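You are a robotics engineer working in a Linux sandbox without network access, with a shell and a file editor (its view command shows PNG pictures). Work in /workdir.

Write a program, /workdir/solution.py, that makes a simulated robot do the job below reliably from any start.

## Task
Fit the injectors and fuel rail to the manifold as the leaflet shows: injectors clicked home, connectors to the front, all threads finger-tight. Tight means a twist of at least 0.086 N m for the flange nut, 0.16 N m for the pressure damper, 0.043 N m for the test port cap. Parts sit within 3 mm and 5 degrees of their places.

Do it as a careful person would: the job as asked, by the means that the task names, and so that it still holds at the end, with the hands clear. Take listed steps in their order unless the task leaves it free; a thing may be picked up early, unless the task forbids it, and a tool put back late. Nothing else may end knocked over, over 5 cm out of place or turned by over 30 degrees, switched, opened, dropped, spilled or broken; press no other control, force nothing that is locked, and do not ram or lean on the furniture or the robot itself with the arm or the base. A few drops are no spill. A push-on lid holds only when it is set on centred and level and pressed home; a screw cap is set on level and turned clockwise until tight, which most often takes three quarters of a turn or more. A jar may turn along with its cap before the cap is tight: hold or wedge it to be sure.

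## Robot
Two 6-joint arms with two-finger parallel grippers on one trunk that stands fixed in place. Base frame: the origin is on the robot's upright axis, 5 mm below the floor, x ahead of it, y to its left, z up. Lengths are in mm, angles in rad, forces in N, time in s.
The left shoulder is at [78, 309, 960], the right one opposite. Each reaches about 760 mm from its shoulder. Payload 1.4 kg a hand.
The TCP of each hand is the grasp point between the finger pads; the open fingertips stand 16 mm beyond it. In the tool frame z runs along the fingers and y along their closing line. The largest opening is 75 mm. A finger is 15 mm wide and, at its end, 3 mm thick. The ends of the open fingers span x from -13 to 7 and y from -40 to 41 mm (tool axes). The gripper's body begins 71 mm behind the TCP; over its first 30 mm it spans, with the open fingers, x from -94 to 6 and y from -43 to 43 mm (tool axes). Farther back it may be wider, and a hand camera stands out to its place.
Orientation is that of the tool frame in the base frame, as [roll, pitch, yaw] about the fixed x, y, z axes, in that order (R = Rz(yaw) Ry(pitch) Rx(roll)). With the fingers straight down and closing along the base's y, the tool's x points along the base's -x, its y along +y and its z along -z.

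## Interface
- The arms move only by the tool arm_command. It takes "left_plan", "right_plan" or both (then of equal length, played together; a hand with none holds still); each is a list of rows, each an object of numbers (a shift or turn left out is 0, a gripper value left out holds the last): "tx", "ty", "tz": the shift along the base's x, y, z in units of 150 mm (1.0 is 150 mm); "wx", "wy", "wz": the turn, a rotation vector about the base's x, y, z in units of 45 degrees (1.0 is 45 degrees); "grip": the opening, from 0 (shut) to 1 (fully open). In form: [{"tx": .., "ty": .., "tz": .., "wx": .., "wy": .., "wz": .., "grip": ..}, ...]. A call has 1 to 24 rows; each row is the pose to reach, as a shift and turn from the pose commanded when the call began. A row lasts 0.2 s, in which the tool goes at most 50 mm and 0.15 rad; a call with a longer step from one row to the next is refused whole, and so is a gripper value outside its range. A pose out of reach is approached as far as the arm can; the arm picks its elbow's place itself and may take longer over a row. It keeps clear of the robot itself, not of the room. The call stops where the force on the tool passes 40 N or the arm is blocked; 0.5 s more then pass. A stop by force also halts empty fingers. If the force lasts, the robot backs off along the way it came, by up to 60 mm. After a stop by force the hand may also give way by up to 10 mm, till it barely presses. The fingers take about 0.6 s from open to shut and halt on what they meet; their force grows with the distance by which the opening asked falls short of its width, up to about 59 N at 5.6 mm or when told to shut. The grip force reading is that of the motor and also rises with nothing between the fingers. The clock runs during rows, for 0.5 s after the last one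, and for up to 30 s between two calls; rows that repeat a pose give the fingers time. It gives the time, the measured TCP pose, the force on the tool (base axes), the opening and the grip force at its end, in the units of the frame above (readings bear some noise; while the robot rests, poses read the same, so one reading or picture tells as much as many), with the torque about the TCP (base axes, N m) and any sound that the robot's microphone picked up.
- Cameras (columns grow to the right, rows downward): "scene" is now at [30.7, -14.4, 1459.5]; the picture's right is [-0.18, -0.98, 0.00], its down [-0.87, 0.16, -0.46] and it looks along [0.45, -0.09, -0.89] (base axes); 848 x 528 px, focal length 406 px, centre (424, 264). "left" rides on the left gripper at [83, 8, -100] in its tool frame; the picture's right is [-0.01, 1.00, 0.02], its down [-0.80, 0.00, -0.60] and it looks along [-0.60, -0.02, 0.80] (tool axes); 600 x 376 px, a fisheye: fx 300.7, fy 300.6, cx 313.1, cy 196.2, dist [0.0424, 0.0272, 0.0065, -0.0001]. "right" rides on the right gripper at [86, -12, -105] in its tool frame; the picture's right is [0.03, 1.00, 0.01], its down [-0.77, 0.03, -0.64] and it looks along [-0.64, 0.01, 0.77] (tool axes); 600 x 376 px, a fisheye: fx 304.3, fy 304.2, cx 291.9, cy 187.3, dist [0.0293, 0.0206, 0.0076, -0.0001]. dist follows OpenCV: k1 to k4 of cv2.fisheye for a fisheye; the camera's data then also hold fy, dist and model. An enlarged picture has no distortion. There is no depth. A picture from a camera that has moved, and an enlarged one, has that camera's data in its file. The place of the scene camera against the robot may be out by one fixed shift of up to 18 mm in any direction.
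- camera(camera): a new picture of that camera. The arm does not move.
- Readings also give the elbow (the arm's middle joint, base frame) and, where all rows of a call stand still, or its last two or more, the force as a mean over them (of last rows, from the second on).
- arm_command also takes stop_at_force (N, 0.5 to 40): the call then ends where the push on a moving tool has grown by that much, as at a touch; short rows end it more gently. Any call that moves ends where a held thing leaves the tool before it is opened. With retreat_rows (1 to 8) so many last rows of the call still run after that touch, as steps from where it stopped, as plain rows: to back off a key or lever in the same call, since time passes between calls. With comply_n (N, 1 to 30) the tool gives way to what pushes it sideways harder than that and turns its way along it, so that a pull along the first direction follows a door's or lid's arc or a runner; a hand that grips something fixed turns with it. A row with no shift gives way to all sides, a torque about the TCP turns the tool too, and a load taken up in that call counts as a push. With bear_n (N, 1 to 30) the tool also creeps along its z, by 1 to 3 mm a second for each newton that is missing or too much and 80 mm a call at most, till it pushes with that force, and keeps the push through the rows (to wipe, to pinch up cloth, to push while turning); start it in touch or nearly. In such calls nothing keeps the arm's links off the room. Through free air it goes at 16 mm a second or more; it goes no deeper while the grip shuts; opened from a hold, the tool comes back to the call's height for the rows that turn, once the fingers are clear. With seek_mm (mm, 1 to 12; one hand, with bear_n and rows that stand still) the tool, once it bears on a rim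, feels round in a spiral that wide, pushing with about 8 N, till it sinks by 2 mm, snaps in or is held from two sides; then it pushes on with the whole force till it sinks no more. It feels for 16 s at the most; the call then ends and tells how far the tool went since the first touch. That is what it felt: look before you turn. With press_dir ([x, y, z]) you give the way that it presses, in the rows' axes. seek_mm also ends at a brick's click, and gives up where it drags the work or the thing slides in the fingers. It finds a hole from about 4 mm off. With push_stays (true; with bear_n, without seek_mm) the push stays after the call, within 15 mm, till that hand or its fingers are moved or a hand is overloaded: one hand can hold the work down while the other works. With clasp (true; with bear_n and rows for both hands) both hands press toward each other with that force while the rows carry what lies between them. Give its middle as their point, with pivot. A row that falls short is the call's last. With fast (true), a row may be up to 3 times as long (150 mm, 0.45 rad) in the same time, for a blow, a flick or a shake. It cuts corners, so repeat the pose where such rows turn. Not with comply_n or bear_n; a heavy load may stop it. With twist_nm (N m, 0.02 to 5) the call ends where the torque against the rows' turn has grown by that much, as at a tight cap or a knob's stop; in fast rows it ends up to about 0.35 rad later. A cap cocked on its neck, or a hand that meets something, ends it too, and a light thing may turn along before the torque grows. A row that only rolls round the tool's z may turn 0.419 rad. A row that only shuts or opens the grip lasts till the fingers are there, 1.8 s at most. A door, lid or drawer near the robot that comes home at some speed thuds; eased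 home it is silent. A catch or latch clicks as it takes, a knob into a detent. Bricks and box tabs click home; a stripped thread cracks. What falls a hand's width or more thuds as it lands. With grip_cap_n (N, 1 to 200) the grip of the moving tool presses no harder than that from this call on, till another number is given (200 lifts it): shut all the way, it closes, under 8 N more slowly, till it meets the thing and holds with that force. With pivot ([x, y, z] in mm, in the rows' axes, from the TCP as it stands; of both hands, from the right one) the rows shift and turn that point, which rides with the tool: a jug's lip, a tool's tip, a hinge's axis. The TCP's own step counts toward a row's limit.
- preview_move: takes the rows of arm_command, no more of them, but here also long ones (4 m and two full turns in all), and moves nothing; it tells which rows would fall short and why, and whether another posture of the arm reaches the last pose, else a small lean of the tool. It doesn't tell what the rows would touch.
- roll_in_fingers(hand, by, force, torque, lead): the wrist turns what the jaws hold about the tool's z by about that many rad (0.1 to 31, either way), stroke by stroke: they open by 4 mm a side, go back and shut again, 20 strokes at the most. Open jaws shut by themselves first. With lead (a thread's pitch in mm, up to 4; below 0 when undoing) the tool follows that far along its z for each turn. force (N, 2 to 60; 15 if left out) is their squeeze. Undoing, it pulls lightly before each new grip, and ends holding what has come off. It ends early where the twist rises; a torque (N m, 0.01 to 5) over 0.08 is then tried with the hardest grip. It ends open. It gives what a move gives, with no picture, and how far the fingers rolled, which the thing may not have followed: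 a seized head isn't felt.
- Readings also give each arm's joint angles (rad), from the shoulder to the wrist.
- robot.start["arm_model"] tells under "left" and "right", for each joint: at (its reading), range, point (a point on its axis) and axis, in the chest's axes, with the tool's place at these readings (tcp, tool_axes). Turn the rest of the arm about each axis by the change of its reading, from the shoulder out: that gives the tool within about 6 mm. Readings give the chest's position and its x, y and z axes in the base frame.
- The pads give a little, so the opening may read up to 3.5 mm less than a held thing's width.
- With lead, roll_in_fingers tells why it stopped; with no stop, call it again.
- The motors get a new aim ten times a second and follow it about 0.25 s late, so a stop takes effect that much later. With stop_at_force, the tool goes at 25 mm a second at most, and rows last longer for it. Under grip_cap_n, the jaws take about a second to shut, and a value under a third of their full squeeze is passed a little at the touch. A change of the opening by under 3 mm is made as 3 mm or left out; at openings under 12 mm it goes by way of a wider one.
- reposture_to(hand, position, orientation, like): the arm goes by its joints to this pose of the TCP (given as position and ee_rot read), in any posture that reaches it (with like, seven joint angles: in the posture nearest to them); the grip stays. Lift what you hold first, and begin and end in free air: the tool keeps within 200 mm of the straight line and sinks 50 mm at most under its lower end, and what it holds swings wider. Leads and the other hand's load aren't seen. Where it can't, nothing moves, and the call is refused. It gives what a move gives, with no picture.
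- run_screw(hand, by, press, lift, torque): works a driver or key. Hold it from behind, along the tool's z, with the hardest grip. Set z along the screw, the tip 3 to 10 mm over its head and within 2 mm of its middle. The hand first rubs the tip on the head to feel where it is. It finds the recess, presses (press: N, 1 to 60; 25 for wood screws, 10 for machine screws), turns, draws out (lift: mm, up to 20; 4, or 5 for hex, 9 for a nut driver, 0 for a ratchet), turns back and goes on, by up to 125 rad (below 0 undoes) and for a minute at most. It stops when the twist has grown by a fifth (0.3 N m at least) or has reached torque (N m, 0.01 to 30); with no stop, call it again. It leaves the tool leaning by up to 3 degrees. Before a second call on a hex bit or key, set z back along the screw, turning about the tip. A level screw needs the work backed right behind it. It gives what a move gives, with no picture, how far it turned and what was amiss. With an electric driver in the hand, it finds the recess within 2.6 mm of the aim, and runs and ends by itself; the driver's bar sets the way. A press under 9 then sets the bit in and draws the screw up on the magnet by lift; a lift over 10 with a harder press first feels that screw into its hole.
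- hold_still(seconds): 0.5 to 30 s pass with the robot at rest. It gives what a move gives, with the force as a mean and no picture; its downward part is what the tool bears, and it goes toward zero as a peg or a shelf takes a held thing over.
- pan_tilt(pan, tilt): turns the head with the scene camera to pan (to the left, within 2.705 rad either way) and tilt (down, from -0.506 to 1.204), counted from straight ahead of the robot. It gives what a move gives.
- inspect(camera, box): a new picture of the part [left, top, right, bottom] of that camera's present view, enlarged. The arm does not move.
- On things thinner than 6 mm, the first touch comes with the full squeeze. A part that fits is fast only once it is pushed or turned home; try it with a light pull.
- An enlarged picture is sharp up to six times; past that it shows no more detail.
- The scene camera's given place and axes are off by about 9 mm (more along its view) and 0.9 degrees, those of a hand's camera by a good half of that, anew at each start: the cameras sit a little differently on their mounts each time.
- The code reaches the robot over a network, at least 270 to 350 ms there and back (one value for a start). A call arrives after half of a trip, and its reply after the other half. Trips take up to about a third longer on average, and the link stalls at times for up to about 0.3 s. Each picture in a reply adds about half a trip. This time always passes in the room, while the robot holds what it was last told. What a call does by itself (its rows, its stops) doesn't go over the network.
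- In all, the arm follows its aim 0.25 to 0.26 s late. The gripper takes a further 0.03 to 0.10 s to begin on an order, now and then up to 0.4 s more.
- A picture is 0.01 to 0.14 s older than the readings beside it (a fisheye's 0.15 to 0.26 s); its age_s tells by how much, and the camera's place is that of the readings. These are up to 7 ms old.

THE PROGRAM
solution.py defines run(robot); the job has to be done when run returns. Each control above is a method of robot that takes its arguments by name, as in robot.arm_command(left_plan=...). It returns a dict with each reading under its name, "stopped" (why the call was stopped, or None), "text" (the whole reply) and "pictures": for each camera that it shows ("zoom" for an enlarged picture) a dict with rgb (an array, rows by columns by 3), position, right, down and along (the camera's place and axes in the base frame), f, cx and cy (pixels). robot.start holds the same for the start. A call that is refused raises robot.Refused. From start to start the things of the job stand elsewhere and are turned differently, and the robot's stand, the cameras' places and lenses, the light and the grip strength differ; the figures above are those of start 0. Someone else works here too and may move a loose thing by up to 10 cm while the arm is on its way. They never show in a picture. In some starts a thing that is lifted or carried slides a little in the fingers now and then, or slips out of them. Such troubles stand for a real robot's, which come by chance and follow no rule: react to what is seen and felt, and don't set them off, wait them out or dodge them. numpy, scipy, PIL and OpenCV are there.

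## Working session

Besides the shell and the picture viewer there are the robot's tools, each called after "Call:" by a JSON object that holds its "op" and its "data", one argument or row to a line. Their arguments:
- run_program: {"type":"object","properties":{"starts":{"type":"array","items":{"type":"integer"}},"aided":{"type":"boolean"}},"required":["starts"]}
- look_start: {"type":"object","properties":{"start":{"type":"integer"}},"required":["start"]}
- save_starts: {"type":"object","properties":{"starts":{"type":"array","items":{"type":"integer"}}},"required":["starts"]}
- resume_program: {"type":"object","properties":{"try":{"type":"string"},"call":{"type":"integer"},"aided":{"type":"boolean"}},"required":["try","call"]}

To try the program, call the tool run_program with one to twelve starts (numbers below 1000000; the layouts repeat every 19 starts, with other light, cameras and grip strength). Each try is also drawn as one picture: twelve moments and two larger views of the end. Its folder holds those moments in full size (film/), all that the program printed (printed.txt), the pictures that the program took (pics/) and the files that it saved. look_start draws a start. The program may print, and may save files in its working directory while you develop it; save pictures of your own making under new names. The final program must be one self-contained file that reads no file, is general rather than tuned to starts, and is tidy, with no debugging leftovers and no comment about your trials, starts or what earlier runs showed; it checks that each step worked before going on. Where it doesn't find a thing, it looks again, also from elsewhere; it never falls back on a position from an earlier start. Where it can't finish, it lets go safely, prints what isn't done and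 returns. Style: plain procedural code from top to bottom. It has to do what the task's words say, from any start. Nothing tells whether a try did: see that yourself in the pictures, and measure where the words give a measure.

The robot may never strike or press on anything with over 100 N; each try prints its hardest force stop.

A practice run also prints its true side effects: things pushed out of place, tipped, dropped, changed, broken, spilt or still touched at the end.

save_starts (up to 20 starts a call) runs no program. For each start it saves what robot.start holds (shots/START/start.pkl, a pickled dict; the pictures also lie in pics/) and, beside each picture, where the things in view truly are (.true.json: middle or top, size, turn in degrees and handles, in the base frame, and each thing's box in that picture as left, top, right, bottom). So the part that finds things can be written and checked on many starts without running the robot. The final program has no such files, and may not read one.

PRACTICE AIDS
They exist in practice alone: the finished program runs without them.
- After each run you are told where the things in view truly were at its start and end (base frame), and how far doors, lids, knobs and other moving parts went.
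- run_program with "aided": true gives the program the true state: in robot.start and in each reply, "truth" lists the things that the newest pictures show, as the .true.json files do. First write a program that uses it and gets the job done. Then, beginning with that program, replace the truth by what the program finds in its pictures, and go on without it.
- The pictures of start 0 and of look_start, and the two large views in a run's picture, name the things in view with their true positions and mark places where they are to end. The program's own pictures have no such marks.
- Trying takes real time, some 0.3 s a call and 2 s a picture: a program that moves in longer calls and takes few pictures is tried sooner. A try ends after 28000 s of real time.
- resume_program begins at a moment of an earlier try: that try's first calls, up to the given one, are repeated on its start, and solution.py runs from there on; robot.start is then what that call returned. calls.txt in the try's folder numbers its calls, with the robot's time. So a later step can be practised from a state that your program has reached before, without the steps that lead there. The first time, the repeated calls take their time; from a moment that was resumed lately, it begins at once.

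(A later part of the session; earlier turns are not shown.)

```bash
cd /workdir && cat src/10_head.py src/20_shapes.py src/30_fit.py
```

```text
"""Fits the seals, injectors, spacers, fuel rail, nuts, cap and damper to the manifold.

Lengths are in mm. Places are given in the bench frame: its origin is on the bench under the middle
of the row of bosses, x points to the back of the manifold, y to the left and z up.
"""
from types import SimpleNamespace

import cv2
import numpy as np
from numpy.linalg import inv, norm
from scipy.spatial import ConvexHull
from scipy.spatial.transform import Rotation

DEG = np.pi / 180
UP = np.array([0, 0, 1.0])
SIDE = {'left': 1, 'right': -1}
W = SimpleNamespace()  # all that the program knows of the robot and the bench


class Trouble(Exception):
    """A step that did not work."""


# ---------------------------------------------------------------- frames

def unit(v):
    v = np.asarray(v, float)
    return v / (norm(v, axis=-1, keepdims=True) + 1e-12)


def rx(a):
    return np.array([[1, 0, 0], [0, np.cos(a), -np.sin(a)], [0, np.sin(a), np.cos(a)]])


def ry(a):
    return np.array([[np.cos(a), 0, np.sin(a)], [0, 1, 0], [-np.sin(a), 0, np.cos(a)]])


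def rz(a):
    return np.array([[np.cos(a), -np.sin(a), 0], [np.sin(a), np.cos(a), 0], [0, 0, 1]])


def frame(p=(0, 0, 0), R=np.eye(3)):
    T = np.eye(4)
    T[:3, :3], T[:3, 3] = R, p
    return T


def apply(T, P):
    return np.asarray(P, float) @ T[:3, :3].T + T[:3, 3]


def twist(x, pivot=np.zeros(3)):
    """The motion that shifts pivot by x[:3] and turns about it by x[3:]."""
    R = Rotation.from_rotvec(x[3:]).as_matrix()
    return frame(pivot + np.asarray(x[:3]) - R @ pivot, R)


def untwist(T, pivot=np.zeros(3)):
    return np.r_[apply(T, pivot) - pivot, Rotation.from_matrix(T[:3, :3]).as_rotvec()]


def gap(A, B):
    """Shift and turn that take frame A to frame B."""
    return untwist(B @ inv(A), A[:3, 3])


def raised(T, height):
    return frame(UP * height) @ T


def wrap(angle, period=2 * np.pi):
    return (angle + period / 2) % period - period / 2


def heading(v):
    return np.arctan2(v[1], v[0])


# ---------------------------------------------------------------- shapes: edges to be seen, and convex solids that hide them

def hull(points):
    points = np.reshape(points, (-1, 3))
    planes = ConvexHull(points, qhull_options='QJ').equations
    planes = planes[np.unique(np.round(planes[:, :3], 2) + 0.0, axis=0, return_index=True)[1]]
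    middle = (points.min(0) + points.max(0)) / 2
    return planes, middle, norm(points - middle, axis=1).max()


def loft(rings, seen=True):
    """The shape through a stack of rings. An edge is its two ends and the normals of its two faces."""
    rings = np.array(rings, float)
    r = np.concatenate([rings[:1] * 0 + rings[0].mean(0), rings, rings[:1] * 0 + rings[-1].mean(0)])
    after = np.roll(r, -1, 1)
    face = unit(np.cross(after[1:] - r[:-1], r[1:] - after[:-1]))
    around = np.stack([r[1:-1], after[1:-1], face[:-1], face[1:]], 2)
    along = np.stack([r[1:-2], r[2:-1], np.roll(face, 1, 1)[1:-1], face[1:-1]], 2)
    edges = np.concatenate([around.reshape(-1, 4, 3), along.reshape(-1, 4, 3)])
    few = rings[:, ::max(1, rings.shape[1] // 12)]
    solids = [hull(few[k:k + 2]) for k in range(len(rings) - 1) if norm(rings[k + 1].mean(0) - rings[k].mean(0)) > 1.2]
    return {'edges': edges if seen else edges[:0], 'solids': solids}


def lathe(profile, x=0, y=0, n=36, turn=0):
    """An upright round or n-sided shape, from pairs of radius and height."""
    a = turn + np.arange(n) * 2 * np.pi / n
    return loft([np.c_[x + r * np.cos(a), y + r * np.sin(a), z + 0 * a] for r, z in profile])


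def slab(x0, x1, y0, y1, levels, corner=0.0, seen=True):
    """A box with round corners, from pairs of inset and height."""
    centres = [(x1 - corner, y1 - corner), (x0 + corner, y1 - corner), (x0 + corner, y0 + corner), (x1 - corner, y0 + corner)]
    steps = np.linspace(0, 1, 6) if corner else [0.5]
    rings = []
    for inset, z in levels:
        r = corner - inset if corner else -inset * 2 ** 0.5
        rings.append([(x + r * np.cos((k + s) * np.pi / 2), y + r * np.sin((k + s) * np.pi / 2), z)
                      for k, (x, y) in enumerate(centres) for s in steps])
    return loft(rings, seen)


def join(*shapes):
    return {'edges': np.concatenate([s['edges'] for s in shapes]), 'solids': sum([s['solids'] for s in shapes], [])}


def moved(shape, T):
    edges = shape['edges'] @ T[:3, :3].T
    edges[:, :2] += T[:3, 3]
    back = inv(T)
    return {'edges': edges, 'solids': [(planes @ back, apply(T, middle), size) for planes, middle, size in shape['solids']]}


BOSSES = [132, 44, -44, -132]
BOSS_TOP, BOSS_FLOOR = 51.1, 47.4
STUDS = [(38, 88), (38, -88)]
POST_TOP, STUD_TOP = 103.4, 142.8
RACK_HOLES = [(x, 245) for x in (-51, -5, 41, 87)]
RAIL_STAND = (-106.2, -10, 5)


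def manifold_shape():
    parts = [slab(-30.3, 109, -195.1, 195.1, [(0, 0), (0, 6.8), (0.5, 7.3)], 8.3),
             slab(-18, 58, -172, 172, [(0, 7.3), (0, 16.5), (1.6, 18.1)], 14.2),
             slab(92, 102.2, -161.3, 161.3, [(0, 23.5), (0, 69.7), (3, 72.8)]),
             slab(-71.3, 108.7, 226.7, 263.2, [(0, 0), (0.2, 23.5)], 5.3),
             slab(-126.5, -85.5, -92.9, 74.1, [(0, 0), (0, 1.8)])]
    a = np.arange(12) * np.pi / 6
    for y in BOSSES:
        parts.append(lathe([(15, 18.1), (15, 50.7), (14.6, BOSS_TOP), (12.2, BOSS_TOP), (11.1, 50.2)], 0, y))
        r = 30 - 18 * np.cos(a)
        runner = [np.c_[57 - r * np.cos(t), y + 18 * np.sin(a), 18 + r * np.sin(t)] for t in np.linspace(0, np.pi / 2, 4)]
        parts.append(loft(runner + [runner[-1] + [35, 0, 0]], seen=False))
    for x, y, z in [(x, y, 7.3) for x in (-18.1, 97.4) for y in (-183, 183)] + [(-2.2, y, 18.1) for y in (-88, 0, 88)]:
        parts += [lathe([(7.4, z), (7.4, z + 1.3)], x, y, 24), lathe([(6.1, z + 1.3), (6.1, z + 5.2), (5.4, z + 6)], x, y, 6, np.pi / 2)]
    for x, y in STUDS:
        parts += [lathe([(14, 18.1), (10.6, 28.4), (9.9, POST_TOP)], x, y), lathe([(3.9, POST_TOP), (3.9, 141.8), (2.8, STUD_TOP)], x, y, 24)]
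    return join(*parts)


def rail_shape():
    """Its origin is in the middle of the row of cups, at their lower rims."""
    def section(y, a, b, c):
        return [(x, y, 24.5 + z) for x, z in [(a, b - c), (a, c - b), (a - c, -b), (c - a, -b), (-a, c - b), (-a, b - c), (c - a, b), (a - c, b)]]
    parts = [loft([section(-158.1, 8, 7, 1.5), section(-155.1, 11, 10, 3), section(155.1, 11, 10, 3), section(158.1, 8, 7, 1.5)])]
    parts += [lathe([(10.9, 0), (10.9, 12.8)], 0, y) for y in BOSSES]
    a = np.linspace(-1.43, 1.43, 13)
    for x, y in STUDS:
        tab = [(11, y - 13.9)] + list(zip(x + 12 * np.cos(a), y + 12 * np.sin(a))) + [(11, y + 13.9)]
        hole = lathe([(4.6, 33.2), (4.6, 33.7)], x, y, 24)
        parts += [loft([[(*p, z) for p in tab] for z in (28.9, 33.7)]), {'edges': hole['edges'][24:48], 'solids': []}]
    parts += [lathe([(9.55, 34.5), (9.55, 37.9)], 0, -136), lathe([(6.85, 37.9), (6.85, 45), (5.5, 46.3)], 0, -136),
              lathe([(6.4, 34.5), (6.4, 37.1)], 0, 130, 6), lathe([(3.9, 37.1), (3.9, 44.6), (2.9, 45.5)], 0, 130, 24)]
    inlet = join(lathe([(8, 158.1), (8, 164.4)], n=6), lathe([(4, 164.4), (4, 188.4)], n=24))
    return join(*parts, moved(inlet, frame((0, 0, 24.5), rx(-np.pi / 2))))


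def injector_shape():
    """Its origin is the tip of the nozzle, and its connector points along x."""
    body = lathe([(3.9, 0), (4.9, 1.5), (4.9, 18.5), (10.4, 18.5), (10.4, 31.7), (10.6, 31.7), (10.6, 50.7), (9, 52.2), (6.25, 52.2),
                  (6.25, 64.6), (7, 64.6), (7, 67.3), (6.25, 67.3), (6.25, 70.7), (5.1, 72.4), (3, 72.4), (2.9, 72.2)])
    plug = join(slab(8, 17.5, -7.9, 7.9, [(0, -4.1), (0, 4.1)]), slab(17.5, 27.6, -7.3, 7.3, [(0, -4.85), (0, 4.85)]))
    return join(body, moved(plug, frame((0, 0, 35.9), ry(-0.484))))


def finger_shape(opening):
    """Both fingers, in the tool's frame."""
    sections = [(-55, 3.2, 24.2, -80), (-30, 1.8, 13.9, -45.5), (-12.4, 0.7, 6.6, -29.7), (4, 0, 3.8, -16.2), (16, 0, 1.7, -4.7)]
    return join(*[loft([[(x, s * (opening / 2 + y), z) for x, y in [(7, inner), (7, outer), (back, (inner + outer) / 2), (back, inner)][::s]]
                        for z, inner, outer, back in sections]) for s in (-1, 1)])


MANIFOLD = manifold_shape()
PALM = hull([[x, y, z] for x in (9, -94) for y in (-80, 80) for z in (-53, -110)])
SHAPES = {
    'seal': lathe([(10.45, 0), (10.95, 0.5), (10.95, 11.25), (10.25, 11.95), (6.1, 11.95), (5.2, 11.05)]),
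    'spacer': lathe([(9, 0), (9.4, 0.4), (9.4, 24.4), (8.7, 25.1), (5.5, 25.1), (4.5, 24.1)]),
    'cap': lathe([(7.35, 0), (7.35, 15), (6.65, 15.75)]),
    'nut': join(lathe([(8.7, 0), (8.7, 2.2)]), lathe([(7.5, 2.2), (7.5, 9.85), (6.7, 10.65)], n=6), lathe([(4.7, 10.55), (4.7, 10.65)], n=24)),
    'damper': join(lathe([(11.9, 0), (11.9, 13.2)], n=6),
                   lathe([(18, 13.2), (18, 19.8), (19.6, 19.8), (19.6, 23.3), (17.6, 23.8), (17.6, 33.3), (14.1, 37.4)])),
    'injector': injector_shape(),
    'rail': rail_shape()}
SIZES = {'seal': (11, 12), 'spacer': (9.4, 25.1), 'cap': (7.4, 15.8), 'nut': (8.7, 10.7), 'damper': (19.6, 37.4),
         'injector': (10.6, 72.4), 'rail': (11, 46.3)}  # radius and height


# ---------------------------------------------------------------- fitting shapes to pictures

def project(pic, P):
    x, y, z = apply(inv(pic['T']), np.atleast_2d(P)).T
    if 'dist' in pic:
        r = np.hypot(x, y) + 1e-9
        t = np.arctan2(r, z)
        s = t * (1 + sum(k * t ** (2 * i + 2) for i, k in enumerate(pic['dist']))) / r
    else:
        s = 1 / np.maximum(z, 1e-3)
    return np.c_[pic['cx'] + pic['f'] * s * x, pic['cy'] + pic.get('fy', pic['f']) * s * y]


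def rays(pic, uv):
    x, y = ((np.atleast_2d(uv) - [pic['cx'], pic['cy']]) / [pic['f'], pic.get('fy', pic['f'])]).T
    z = np.ones_like(x)
    if 'dist' in pic:
        t = r = np.hypot(x, y) + 1e-9
        for _ in range(10):
            t = r / (1 + sum(k * t ** (2 * i + 2) for i, k in enumerate(pic['dist'])))
        z = r / np.tan(t)
    return unit(np.c_[x, y, z]) @ pic['T'][:3, :3].T


def inside(pic, uv, margin=4):
    return np.all((uv > margin) & (uv < np.array(pic['rgb'].shape[1::-1]) - 1 - margin), axis=1)


def hidden(P, eye, solids):
    """Which points have a solid between them and the eye."""
    length = norm(eye - P, axis=1)
    way = (eye - P) / length[:, None]
    out = np.zeros(len(P), bool)
    for planes, middle, size in solids:
        to = middle - P
        along = (to * way).sum(1)
        i = np.flatnonzero(~out & ((to ** 2).sum(1) - along ** 2 < size ** 2) & (along > -size))
        if len(i):
            height = P[i] @ planes[:, :3].T + planes[:, 3] + 0.25
            rate = way[i] @ planes[:, :3].T
            t = -height / np.where(abs(rate) < 1e-9, 1e-9, rate)
            enter = np.maximum(np.where(rate <= -1e-9, t, -1e9).max(1), 0.8)
            out[i] = enter < np.minimum(np.where(rate > -1e-9, t, 1e9).min(1), length[i])
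    return out


def outline(shape, pic, blockers=(), spacing=4.0):
    """Points and tangents on those edges of a shape that the picture shows, a few pixels apart."""
    a, b, n1, n2 = shape['edges'].transpose(1, 0, 2)
    eye = pic['T'][:3, 3]
    view = unit(eye - (a + b) / 2)
    f1, f2 = (n1 * view).sum(1), (n2 * view).sum(1)
    i = np.flatnonzero((f1 * f2 < 0) | (((n1 * n2).sum(1) < 0.87) & (np.maximum(f1, f2) > 0)))
    pixels = norm(unit(a[i] - eye) - unit(b[i] - eye), axis=1) * pic['f']
    ends = np.cumsum(pixels)
    marks = np.arange(spacing / 2, ends[-1] if len(i) else 0, spacing)
    k = np.searchsorted(ends, marks)
    share, i = 1 - (ends[k] - marks) / pixels[k], i[k]
    P = a[i] + share[:, None] * (b[i] - a[i])
    keep = np.flatnonzero(inside(pic, project(pic, P)) & ((P - eye) @ pic['T'][:3, 2] > 5))
    keep = keep[~hidden(P[keep], eye, shape['solids'] + list(blockers))]
    return P[keep], unit(b - a)[i[keep]]


def tones(pic):
    if 'tones' not in pic:
        pic['tones'] = cv2.GaussianBlur(np.log(pic['rgb'].astype(np.float32) + 20), (0, 0), 0.8)
    return pic['tones']


def lookup(image, uv):
    uv = uv.astype(np.float32)
    return cv2.remap(image, uv[..., 0], uv[..., 1], cv2.INTER_LINEAR, borderMode=cv2.BORDER_REPLICATE)


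def linearise(pic, P, tangent, pivot):
    """Pixels, edge normals, and the pixels' rates of change with a shift and a turn about pivot."""
    uv = project(pic, P)
    D = np.stack([(project(pic, P + 0.01 * e) - uv) / 0.01 for e in np.eye(3)], 2)
    t = unit(np.einsum('nij,nj->ni', D, tangent))
    return uv, np.c_[-t[:, 1], t[:, 0]], np.concatenate([D, np.cross((P - pivot)[:, None], D)], 2)


def edge_peaks(pic, uv, normal, reach):
    """Offsets and strengths of the picture's edges across each edge point of a shape."""
    d = np.arange(-reach - 2, reach + 3)
    side = np.c_[normal[:, 1], -normal[:, 0]]
    strips = [lookup(tones(pic), uv[:, None] + d[:, None] * normal[:, None] + s * side[:, None]) for s in (-1.5, 0, 1.5)]
    mean = sum(strips) / 3
    across = norm(mean[:, 2:] - mean[:, :-2], axis=2) / 2
    along = norm(strips[2] - strips[0], axis=2)[:, 2:-2] / 3
    low, mid, high = across[:, :-2], across[:, 1:-1], across[:, 2:]
    peak = (mid > low) & (mid >= high)
    offset = d[2:-2] + peak * (high - low) / (2 * np.maximum(2 * mid - low - high, 1e-6))
    return offset, peak * mid ** 2 / (mid ** 2 + 0.04 ** 2 + 6 * along ** 2)


def refine(shape, T, pics, prior, pivot, blockers=(), x=np.zeros(6)):
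    """Fits the pose T of a shape to the edges in pictures. prior is the root of the covariance of its shift and turn about pivot."""
    for width in (3, 2, 1.3, 0.9):
        placed = moved(shape, twist(prior @ x, pivot) @ T)
        found = []
        for pic in pics:
            P, tangent = outline(placed, pic, blockers)
            if len(P):
                uv, normal, rate = linearise(pic, P, tangent, pivot + (prior @ x)[:3])
                found.append((np.einsum('ni,nij->nj', normal, rate) @ prior, *edge_peaks(pic, uv, normal, int(3 * width + 1))))
        if not found:
            return SimpleNamespace(T=T, quality=0.0, count=0, x=0 * x, spread=prior @ prior.T)
        J, offset, strength = map(np.concatenate, zip(*found))
        step = 0 * x
        for _ in range(8):
            near = strength * np.exp(-0.5 * ((offset - (J @ step)[:, None]) / width) ** 2)
            weight = 1 / (near.sum(1) + 0.25) / (3 * width) ** 2
            normal = J.T @ (J * (weight * near.sum(1))[:, None]) + np.eye(6)
            step = np.linalg.solve(normal, J.T @ (weight * (near * offset).sum(1)) - x)
        x = x + step
    return SimpleNamespace(T=twist(prior @ x, pivot) @ T, quality=near.max(1).mean(), count=len(near), x=x, spread=prior @ inv(normal) @ prior.T)


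def edge_maps(pic, shrink):
    """Edge strength in eight directions, in the picture made smaller by shrink."""
    key = ('maps', shrink)
    if key not in pic:
        small = cv2.GaussianBlur(cv2.resize(tones(pic), None, fx=1 / shrink, fy=1 / shrink, interpolation=cv2.INTER_AREA), (0, 0), 0.5)
        gx, gy = cv2.Sobel(small, -1, 1, 0) / 8, cv2.Sobel(small, -1, 0, 1) / 8
        xx, yy, xy = (gx * gx).sum(2), (gy * gy).sum(2), (gx * gy).sum(2)
        maps = []
        for a in np.arange(8) * np.pi / 8:
            across = xx * np.cos(a) ** 2 + yy * np.sin(a) ** 2 + xy * np.sin(2 * a)
            m = (across / (across + 0.05 ** 2 + 6 * (xx + yy - across))).astype(np.float32)
            maps.append(cv2.GaussianBlur(m, (0, 0), 0.8) - 0.6 * cv2.GaussianBlur(m, (0, 0), 4))
        pic[key] = np.array(maps)
    return pic[key]


def search(shape, T, pics, prior, pivot, blockers=(), tries=3):
    """As refine, from a rough guess: samples poses, narrows them down from coarse to fine and refines the best few."""
    random = np.random.default_rng(0)
    placed, views = moved(shape, T), []
    for pic in pics:
        P, tangent = outline(placed, pic, blockers)
        if len(P) > 5:
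            few = random.permutation(len(P))[:300]
            uv, normal, rate = linearise(pic, P[few], tangent[few], pivot)
            views.append((pic, uv, np.round(heading(normal.T) * 8 / np.pi).astype(int) % 8, rate @ prior))
    if not views:
        return refine(shape, T, pics, prior, pivot, blockers)
    rates = np.concatenate([view[3].reshape(-1, 6) for view in views])
    power, axes = np.linalg.eigh(2 * rates.T @ rates / len(rates))
    pixels = np.sqrt(np.maximum(power, 1e-9))
    X = random.normal(size=(3000, 6))
    for shrink in [s for s in (8, 4, 4, 2, 2, 1, 1) if s <= max(1, pixels.max() / 3)]:
        score = -0.004 * (X ** 2).sum(1)
        for pic, uv, turn, rate in views:
            maps = edge_maps(pic, shrink)
            at = (((uv + 0.5).astype(np.float32) + (X @ rate.reshape(-1, 6).T).astype(np.float32).reshape(len(X), -1, 2)) / shrink).astype(int)
            score += maps[turn, np.clip(at[..., 1], 0, maps.shape[1] - 1), np.clip(at[..., 0], 0, maps.shape[2] - 1)].mean(1) / len(views)
        X, kept = X[np.argsort(-score)[:400]], []
        while len(X) and len(kept) < 25:
            kept.append(X[0])
            X = X[norm((X - X[0]) @ axes * pixels, axis=1) > 1.2 * shrink]
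        kept = np.array(kept)
        scatter = (random.normal(size=(1500, 6)) * np.minimum(0.7 * shrink / pixels, 0.5)) @ axes.T
        X = np.r_[kept, kept[(random.random(1500) ** 2 * len(kept)).astype(int)] + scatter]
    starts = [kept[0]]
    for x in kept:
        if len(starts) < tries and norm((np.array(starts) - x) @ axes * pixels, axis=1).min() > 4:
            starts.append(x)
    return max([refine(shape, T, pics, prior, pivot, blockers, x) for x in starts], key=lambda fit: fit.quality)


def loose(mm, degrees, R=np.eye(3)):
    """A prior of so many mm and degrees along and about the axes R."""
    return np.kron(np.eye(2), R) @ np.diag(np.r_[np.ones(3) * mm, np.ones(3) * degrees * DEG])
```

```bash
cd /workdir && cat src/40_arm.py src/50_move.py
```

```text
# ---------------------------------------------------------------- the arms and their calibration

JOINT_RANGE = np.array([[-2.583, 3.019], [-1.536, 2.059], [0.035, 3.054], [-1.536, 1.536], [0.035, 3.107], [-2.059, 2.059]])
MID_JOINTS = np.array([0, 0.7, 1.2, 1.2, 1.57, 0])
FOREARM = np.hypot(60, 245)

# The state that the pictures teach: the bench's pose in the base frame, the scene camera's mount, and for each arm its joints'
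# offsets, slopes and sag, a drift of the tool that is forgotten as the arm moves on, and its camera's and its own mount.
BLOCK = {'left': slice(10, 46), 'right': slice(46, 82)}
DRIFT = np.r_[0.6, 0.6, 0.6, 0.13 * DEG, 0.13 * DEG, 0.13 * DEG]
ARM_MEAN = np.r_[np.zeros(12), np.array([0, 0.7, 1.8, 2.8, 2.5, 0]) * DEG / 1000, np.zeros(18)]
ARM_SPREAD = np.r_[np.array([1, 1, 1, 2.5, 2, 2]) * DEG, np.ones(6) * 0.3 * DEG, np.array([0, 0.7, 1, 2, 2, 2]) * DEG / 1000,
                   DRIFT, 5, 5, 9, np.ones(3) * 0.4 * DEG, 7, 5, 5, np.ones(3) * 0.2 * DEG]
STATE_SPREAD = np.r_[40, 40, 25, 5 * DEG, 7, 7, 12, np.ones(3) * 0.7 * DEG, ARM_SPREAD, ARM_SPREAD]


def shoulder(hand):
    return np.array([60, 300 * SIDE[hand], 960.0])


def forward(hand, q):
    """The tool's frame in the base frame, and the lever of the hand's weight about each joint."""
    s = SIDE[hand]
    links = [(rz(-s * q[0]), (0, 0, -s), (20, 0, 0)), (ry(q[1]), (0, 1, 0), (0, 0, 264)), (ry(q[2]), (0, 1, 0), (-60, 0, 245)),
             (ry(q[3]), (0, 1, 0), (0, 0, 73.6)), (rx(s * (np.pi / 2 - q[4])), (-s, 0, 0), (0, 0, 0)), (rz(-s * q[5]), (0, 0, -s), (44, 0, 166.7))]
    p, R, points, axes = shoulder(hand), np.eye(3), [], []
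    for turn, axis, link in links:
        points.append(p)
        axes.append(R @ axis)
        R = R @ turn
        p = p + R @ link
    return frame(p, R), -np.cross(axes, p + R @ [-30, 0, -80] - points)[:, 2]


def inverse(hand, T):
    """The joint angles for a tool frame in the base frame, or None."""
    s = SIDE[hand]
    wrist = T[:3, 3] - T[:3, :3] @ [44, 0, 166.7] - shoulder(hand)
    R = rz(-heading(wrist)) @ T[:3, :3]
    pitch = np.arctan2(R[0, 2], R[2, 2]) % (2 * np.pi)
    out, up = np.hypot(wrist[0], wrist[1]) - 20 - 73.6 * np.sin(pitch), wrist[2] - 73.6 * np.cos(pitch)
    bend = (out ** 2 + up ** 2 - 264 ** 2 - FOREARM ** 2) / (2 * 264 * FOREARM)
    if abs(bend) > 1:
        return None
    lift = np.arctan2(out, up) - np.arctan2(FOREARM * np.sqrt(1 - bend ** 2), 264 + FOREARM * bend)
    elbow = np.arccos(bend) + np.arctan2(60, 245)
    return np.array([-s * heading(wrist), lift, elbow, pitch - lift - elbow, np.pi / 2 + s * np.arcsin(np.clip(R[1, 2], -1, 1)),
                     -s * np.arctan2(R[1, 0], R[1, 1])])


def joints(hand):
    return np.delete(np.array(W.reading[hand + '_joint angles'], float), 2)


def read_pose(hand):
    return frame(W.reading[hand + '_position'], Rotation.from_euler('xyz', W.reading[hand + '_ee_rot']).as_matrix())


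def opening(hand):
    return W.reading[hand + '_gripper_width']


def bench(x=None):
    x = W.x if x is None else x
    return frame(x[:3], rz(x[3]))


def footing(hand, x):
    """The base frame as an arm has it, in the bench frame."""
    return inv(bench(x)) @ twist(x[BLOCK[hand]][30:], shoulder(hand))


def joint_errors(hand, q, x):
    offset, slope, sag = x[BLOCK[hand]].reshape(6, 6)[:3]
    return offset + slope * (q - MID_JOINTS) + sag * forward(hand, q)[1]


def tool_at(hand, q, x):
    """Where the tool truly is at the joint readings q, under the state x."""
    return footing(hand, x) @ forward(hand, q + joint_errors(hand, q, x))[0] @ twist(x[BLOCK[hand]][18:24])


def tool(hand, x=None):
    """Where the tool truly is now; the pose reads finer than the joints do."""
    q = joints(hand)
    return tool_at(hand, q, W.x if x is None else x) @ inv(forward(hand, q)[0]) @ read_pose(hand)


def joints_for(hand, T):
    """The joint readings at which the tool is truly at T, or None."""
    q = inverse(hand, inv(footing(hand, W.x)) @ T @ twist(-W.x[BLOCK[hand]][18:24]))
    return None if q is None else q - joint_errors(hand, q - W.x[BLOCK[hand]][:6], W.x)


def mount(hand, x=None):
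    return W.mounts[hand] @ twist((W.x if x is None else x)[BLOCK[hand]][24:30])


def eye(camera, x=None):
    x = W.x if x is None else x
    return inv(bench(x)) @ W.head @ twist(x[4:10]) if camera == 'scene' else tool(camera, x) @ mount(camera, x)


def stated_pose(pic):
    return frame(pic['position'], Rotation.from_matrix(np.c_[pic['right'], pic['down'], pic['along']]).as_matrix())


def command(name, **arguments):
    """Calls the robot, keeps its readings and forgets as much of each tool's drift as its move calls for."""
    before = {hand: joints(hand) for hand in SIDE}
    W.reading = getattr(W.robot, name)(**arguments)
    for hand in SIDE:
        if hand + '_plan' in arguments or arguments.get('hand') == hand:
            kept = 0.9 * np.exp(-norm(joints(hand) - before[hand]) / 0.8)
            drift = np.arange(len(W.x))[BLOCK[hand]][18:24]
            W.x[drift] *= kept / 0.9
            W.P[drift] *= kept
            W.P[:, drift] *= kept
            W.P[drift, drift] += (1 - kept ** 2) * DRIFT ** 2
    return W.reading


def snap(camera, point=None, span=0):
    """A picture, enlarged to span mm around point if one is given."""
    if point is None:
        pic = W.robot.camera(camera=camera)['pictures'][camera]
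    else:
        lens, T = W.lenses[camera], eye(camera)
        size = np.array(lens['rgb'].shape[1::-1])
        half = np.clip(lens['f'] * span / norm(point - T[:3, 3]), 60, size[1]) / 2 * np.array([size[0] / size[1] if camera == 'scene' else 1, 1])
        middle = np.clip(project({**lens, 'T': T}, point)[0], half, size - half)
        pic = W.robot.inspect(camera=camera, box=[int(v) for v in np.r_[middle - half, middle + half]])['pictures']['zoom']
    return {**pic, 'T': eye(camera)}


def learn(where, shape, pics, pivot, blockers, least=0.3):
    """Updates the state from pictures of a shape; where(x) is the camera's pose in the shape's frame under the state x."""
    seen_from = where(W.x)
    steps = np.diag(STATE_SPREAD * 1e-4 + 1e-12)
    J = np.array([untwist(seen_from @ inv(where(W.x + step)), pivot) / step.sum() for step in steps]).T
    S = J @ W.P @ J.T + loose(0.1, 0.02) ** 2
    fit = search(shape, np.eye(4), [{**pic, 'T': seen_from} for pic in pics], np.linalg.cholesky(S), pivot, blockers)
    good = fit.quality > least and fit.count > 60 and norm(fit.x) < 7
    DEBUG('learn', fit, pivot, good)
    if good:
        gain = W.P @ J.T @ inv(S)
        for _ in range(3):
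            W.x = W.x + gain @ untwist(fit.T @ where(W.x) @ inv(seen_from), pivot)
        W.P = W.P - gain @ (S - fit.spread) @ gain.T
    return good


def own_hand(hand):
    """The solids of a hand, which hide things from its camera."""
    solids = finger_shape(opening(hand) - 1)['solids'] + finger_shape(opening(hand) + 2)['solids'] + [PALM]
    return moved({'edges': np.zeros((0, 4, 3)), 'solids': solids}, tool(hand))['solids']


# ---------------------------------------------------------------- room to move

# Upright prisms with round corners: middle x and y, half lengths of the inner rectangle, radius of the corners, top.
FIXED = np.array([(39, 0, 70, 195, 0, 14), (20, 0, 38, 172, 0, 25), (97, 0, 5, 161, 0, 73), (18.7, 245, 90, 18.3, 0, 23.5), (-106, -10, 17, 80, 0, 42)]
                 + [row for y in BOSSES for row in [(0, y, 0, 0, 15, BOSS_TOP), (68, y, 24, 0, 18, 67), (45, y, 0, 0, 18, 55)]]
                 + [row for x, y in STUDS for row in [(x, y, 0, 0, 10.5, POST_TOP), (x, y, 0, 0, 4, STUD_TOP)]])
# Upright posts that cover a part: a point of the part, a radius, and how far the top is over that point.
POSTS = {kind: [(0, 0, height / 2, radius, height / 2)] for kind, (radius, height) in SIZES.items()}
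POSTS['injector'] = [(0, 0, 8, 8, 5), (0, 0, 26, 10.6, 10.6), (0, 0, 42, 10.6, 10.6), (0, 0, 56, 7, 7), (0, 0, 66, 7, 7), (18, 0, 45, 9, 8)]
POSTS['rail'] = ([(0, y, 24.5, 12, 10) for y in range(-150, 151, 12)] + [(x, y, 31, 13, 3) for x in (22, 38) for y in (-88, 88)]
                 + [(0, -136, 40, 7, 6.5), (0, 130, 40, 4, 6), (0, 168, 24.5, 8, 8), (0, 182, 24.5, 7, 5)])


def obstacles(without=()):
    rows = []
    for part in W.parts:
        if part.T is not None and not any(part is other for other in without):
            for *point, radius, over in POSTS[part.kind]:
                x, y, z = apply(part.T, point)
                if part.T[2, 2] < 0.9 and part.kind != 'injector':
                    radius, over = np.hypot(radius, over), radius
                rows.append((x, y, 0, 0, radius, z + over))
    return np.r_[FIXED, np.reshape(rows, (-1, 6))]


def hand_points(width):
    """Points on a hand, in the tool's frame, each with the room that it is to be given."""
    points = []
    for z in [16, 12, 8, 3, -3, -10, -18, -26, -35, -45, -55]:
        back, outer = np.interp(z, [-55, -30, -12, 16], [-80, -46, -30, -5]), np.interp(z, [-55, -12, 16], [24, 6.6, 2])
        for x in np.linspace(back, 7, 3 + int((16 - z) / 9)):
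            points += [(x, s * (width / 2 + y), z, max(0, 5 - z) / 15) for s in (-1, 1) for y in (0, outer)]
    points += [(x, y, -68, 6) for x in np.linspace(-94, 6, 8) for y in np.linspace(-62, 62, 9)]
    points += [(x, y, z, 6) for x in (-94, 6) for y in np.linspace(-50, 50, 6) for z in (-85, -105)]
    points += [(x, y, z, 6) for x in (64, 84, 106) for y in (-30, -10, 10, 30) for z in (-84, -104, -126)]
    points += [(x, y, z, 8) for x in (-84, -4, 35) for y in (-30, 0, 30) for z in (-120, -150, -185)]
    return np.array(points)


def clearance(points, T, things):
    """How much more room than they need the points have, when carried by the frame T."""
    P = apply(T, points[:, :3])
    low, high = P.min(0), P.max(0)
    reach = things[:, 2:4] + things[:, 4:5] + 30
    things = things[np.all((things[:, :2] + reach > low[:2]) & (things[:, :2] - reach < high[:2]), axis=1) & (things[:, 5] + 30 > low[2])]
    aside = norm(np.maximum(abs(P[:, None, :2] - things[:, :2]) - things[:, 2:4], 0), axis=2) - things[:, 4]
    above = P[:, 2:] - things[:, 5]
    room = np.where((aside > 0) & (above > 0), np.hypot(aside, above), np.maximum(aside, above)).min(1, initial=30)
    based = apply(bench(), P)
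    trunk = np.maximum(np.maximum(based[:, 0] - 160, based[:, 2] - 900), abs(based[:, 1]) - 470)
    return (np.minimum(np.minimum(room, P[:, 2]), trunk) - points[:, 3]).min()


def strain(hand, T):
    """How awkward a pose is for an arm: 0 is easy, infinite is out of reach."""
    q = joints_for(hand, T)
    if q is None:
        return np.inf
    spare = np.minimum(q - JOINT_RANGE[:, 0], JOINT_RANGE[:, 1] - q) - [0.1, 0.1, 0.45, 0.06, 0.3, 0.06]
    return np.inf if spare.min() < 0 else (np.maximum(0, 1 - spare / 0.4) ** 2).sum() + 0.3 * (q[4] - np.pi / 2) ** 2


# ---------------------------------------------------------------- moving

def row(step, width=None):
    values = dict(zip(['tx', 'ty', 'tz', 'wx', 'wy', 'wz'], map(float, np.r_[step[:3] / 150, step[3:] / (np.pi / 4)])))
    return values if width is None else {**values, 'grip': float(np.clip(width / 75, 0, 1))}


def follow(hand, path, width=None, **options):
    """Takes a hand through a list of joint readings."""
    for k in range(0, len(path), 20):
        rows = [row(gap(read_pose(hand), forward(hand, q)[0]), width) for q in path[k:k + 20]]
        if command('arm_command', **{hand + '_plan': rows}, **options)['stopped']:
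            return False
    return True


def nudge(hand, step, rows=1, width=None, **options):
    """Shifts and turns a hand by a step given in the bench's axes."""
    step = np.kron(np.eye(2), bench()[:3, :3]) @ np.r_[step, np.zeros(6 - len(step))]
    rows = max(rows, int(np.ceil(norm(step[:3]) / 45)), int(np.ceil(norm(step[3:]) / 0.14)))
    return command('arm_command', **{hand + '_plan': [row(step * k / rows, width) for k in range(1, rows + 1)]}, **options)


def glide(hand, T, within=2.0, width=None, speed=25, **options):
    """Takes a hand straight to T, and goes after what it falls short by. Tells whether nothing stopped it."""
    for attempt in range(4):
        if joints_for(hand, T) is None:
            raise Trouble('a pose is out of reach')
        step = gap(read_pose(hand), forward(hand, joints_for(hand, T))[0])
        if attempt and max(norm(step[:3]), 100 * norm(step[3:]) - 1) < within:
            break
        rows = int(np.clip(np.ceil(max(norm(step[:3]) / speed, norm(step[3:]) / 0.12)), 1, 24))
        if command('arm_command', **{hand + '_plan': [row(step * k / rows, width) for k in range(1, rows + 1)]}, **options)['stopped']:
            return False
    return True


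def between(hand, q0, q1):
    """Joint readings from q0 to q1, a row's way apart."""
    count = 1
    while True:
        path = [q0 + (q1 - q0) * k / count for k in range(count + 1)]
        poses = [forward(hand, q)[0] for q in path]
        steps = np.array([gap(a, b) for a, b in zip(poses, poses[1:])])
        longest = max(norm(steps[:, :3], axis=1).max() / 42, norm(steps[:, 3:], axis=1).max() / 0.135)
        if longest <= 1:
            return path[1:]
        count = int(np.ceil(count * longest))


def lifted(hand, T, height):
    """Joint readings for T raised to that height, drawn toward the shoulder as far as needed, or None."""
    inward = unit((apply(inv(bench()), shoulder(hand)) - T[:3, 3]) * [1, 1, 0])
    for back in range(0, 80, 10):
        higher = frame(UP * max(0, height - T[2, 3]) + inward * back) @ T
        if strain(hand, higher) < np.inf:
            return joints_for(hand, higher)
    return None


def carried_points(hand, width):
    points = hand_points(width)
    if W.held[hand]:
        corners = apply(W.held[hand].in_hand, SHAPES[W.held[hand].kind]['edges'][::9, 0])
        points = np.r_[points, np.c_[corners, np.zeros(len(corners))]]
    return points


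def travel(hand, goal, width=None):
    """Takes a hand to the frame or joint readings goal, as high over the things in its way as needed."""
    q0, q1 = joints(hand), goal if goal.ndim == 1 else joints_for(hand, goal)
    points, things = carried_points(hand, max(opening(hand), width or 0)), obstacles()
    ends = [tool_at(hand, q, W.x) for q in (q0, q1)]
    spare = [clearance(points, T, things) for T in ends]
    for height in [0, 90, 130, 170, 210, 250, 290]:
        stops = [q0] + [q if T[2, 3] >= height else lifted(hand, T, height) for q, T in zip((q0, q1), ends)] + [q1]
        if any(q is None for q in stops):
            continue
        legs = [(a, b) for a, b in zip(stops, stops[1:]) if a is not b]
        poses = (tool_at(hand, a + (b - a) * s, W.x) for a, b in legs for s in np.linspace(0, 1, 3 * len(between(hand, a, b)) + 1))
        if all(clearance(points, T, things) >= min([14] + [room - 1 + norm(gap(T, end)[:3]) / 8 for room, end in zip(spare, ends)]) for T in poses):
            path = sum([between(hand, a, b) + [b] for a, b in legs], [])[:-1]
            if not follow(hand, path, width):
                raise Trouble('the arm was stopped on its way')
            return
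    raise Trouble('no free way for the arm')


def park(hand):
    s = SIDE[hand]
    if norm(joints(hand) - inverse(hand, frame((200, 520 * s, 1030), rz(s) @ DOWN))) > 0.1:
        travel(hand, inverse(hand, frame((200, 520 * s, 1030), rz(s) @ DOWN)))


def set_jaws(hand, width, force=200):
    return command('arm_command', **{hand + '_plan': [row(np.zeros(6), width)]}, grip_cap_n=force)


DOWN = np.diag([-1.0, 1, -1])
PAD = np.array([0, 0, 12.0])  # the point between the fingertips that a part is held at


def pointing(azimuth, tilt):
    """The tool's axes with the fingers closing level, and leaning out toward azimuth by tilt."""
    return rz(azimuth) @ ry(-tilt) @ DOWN
```

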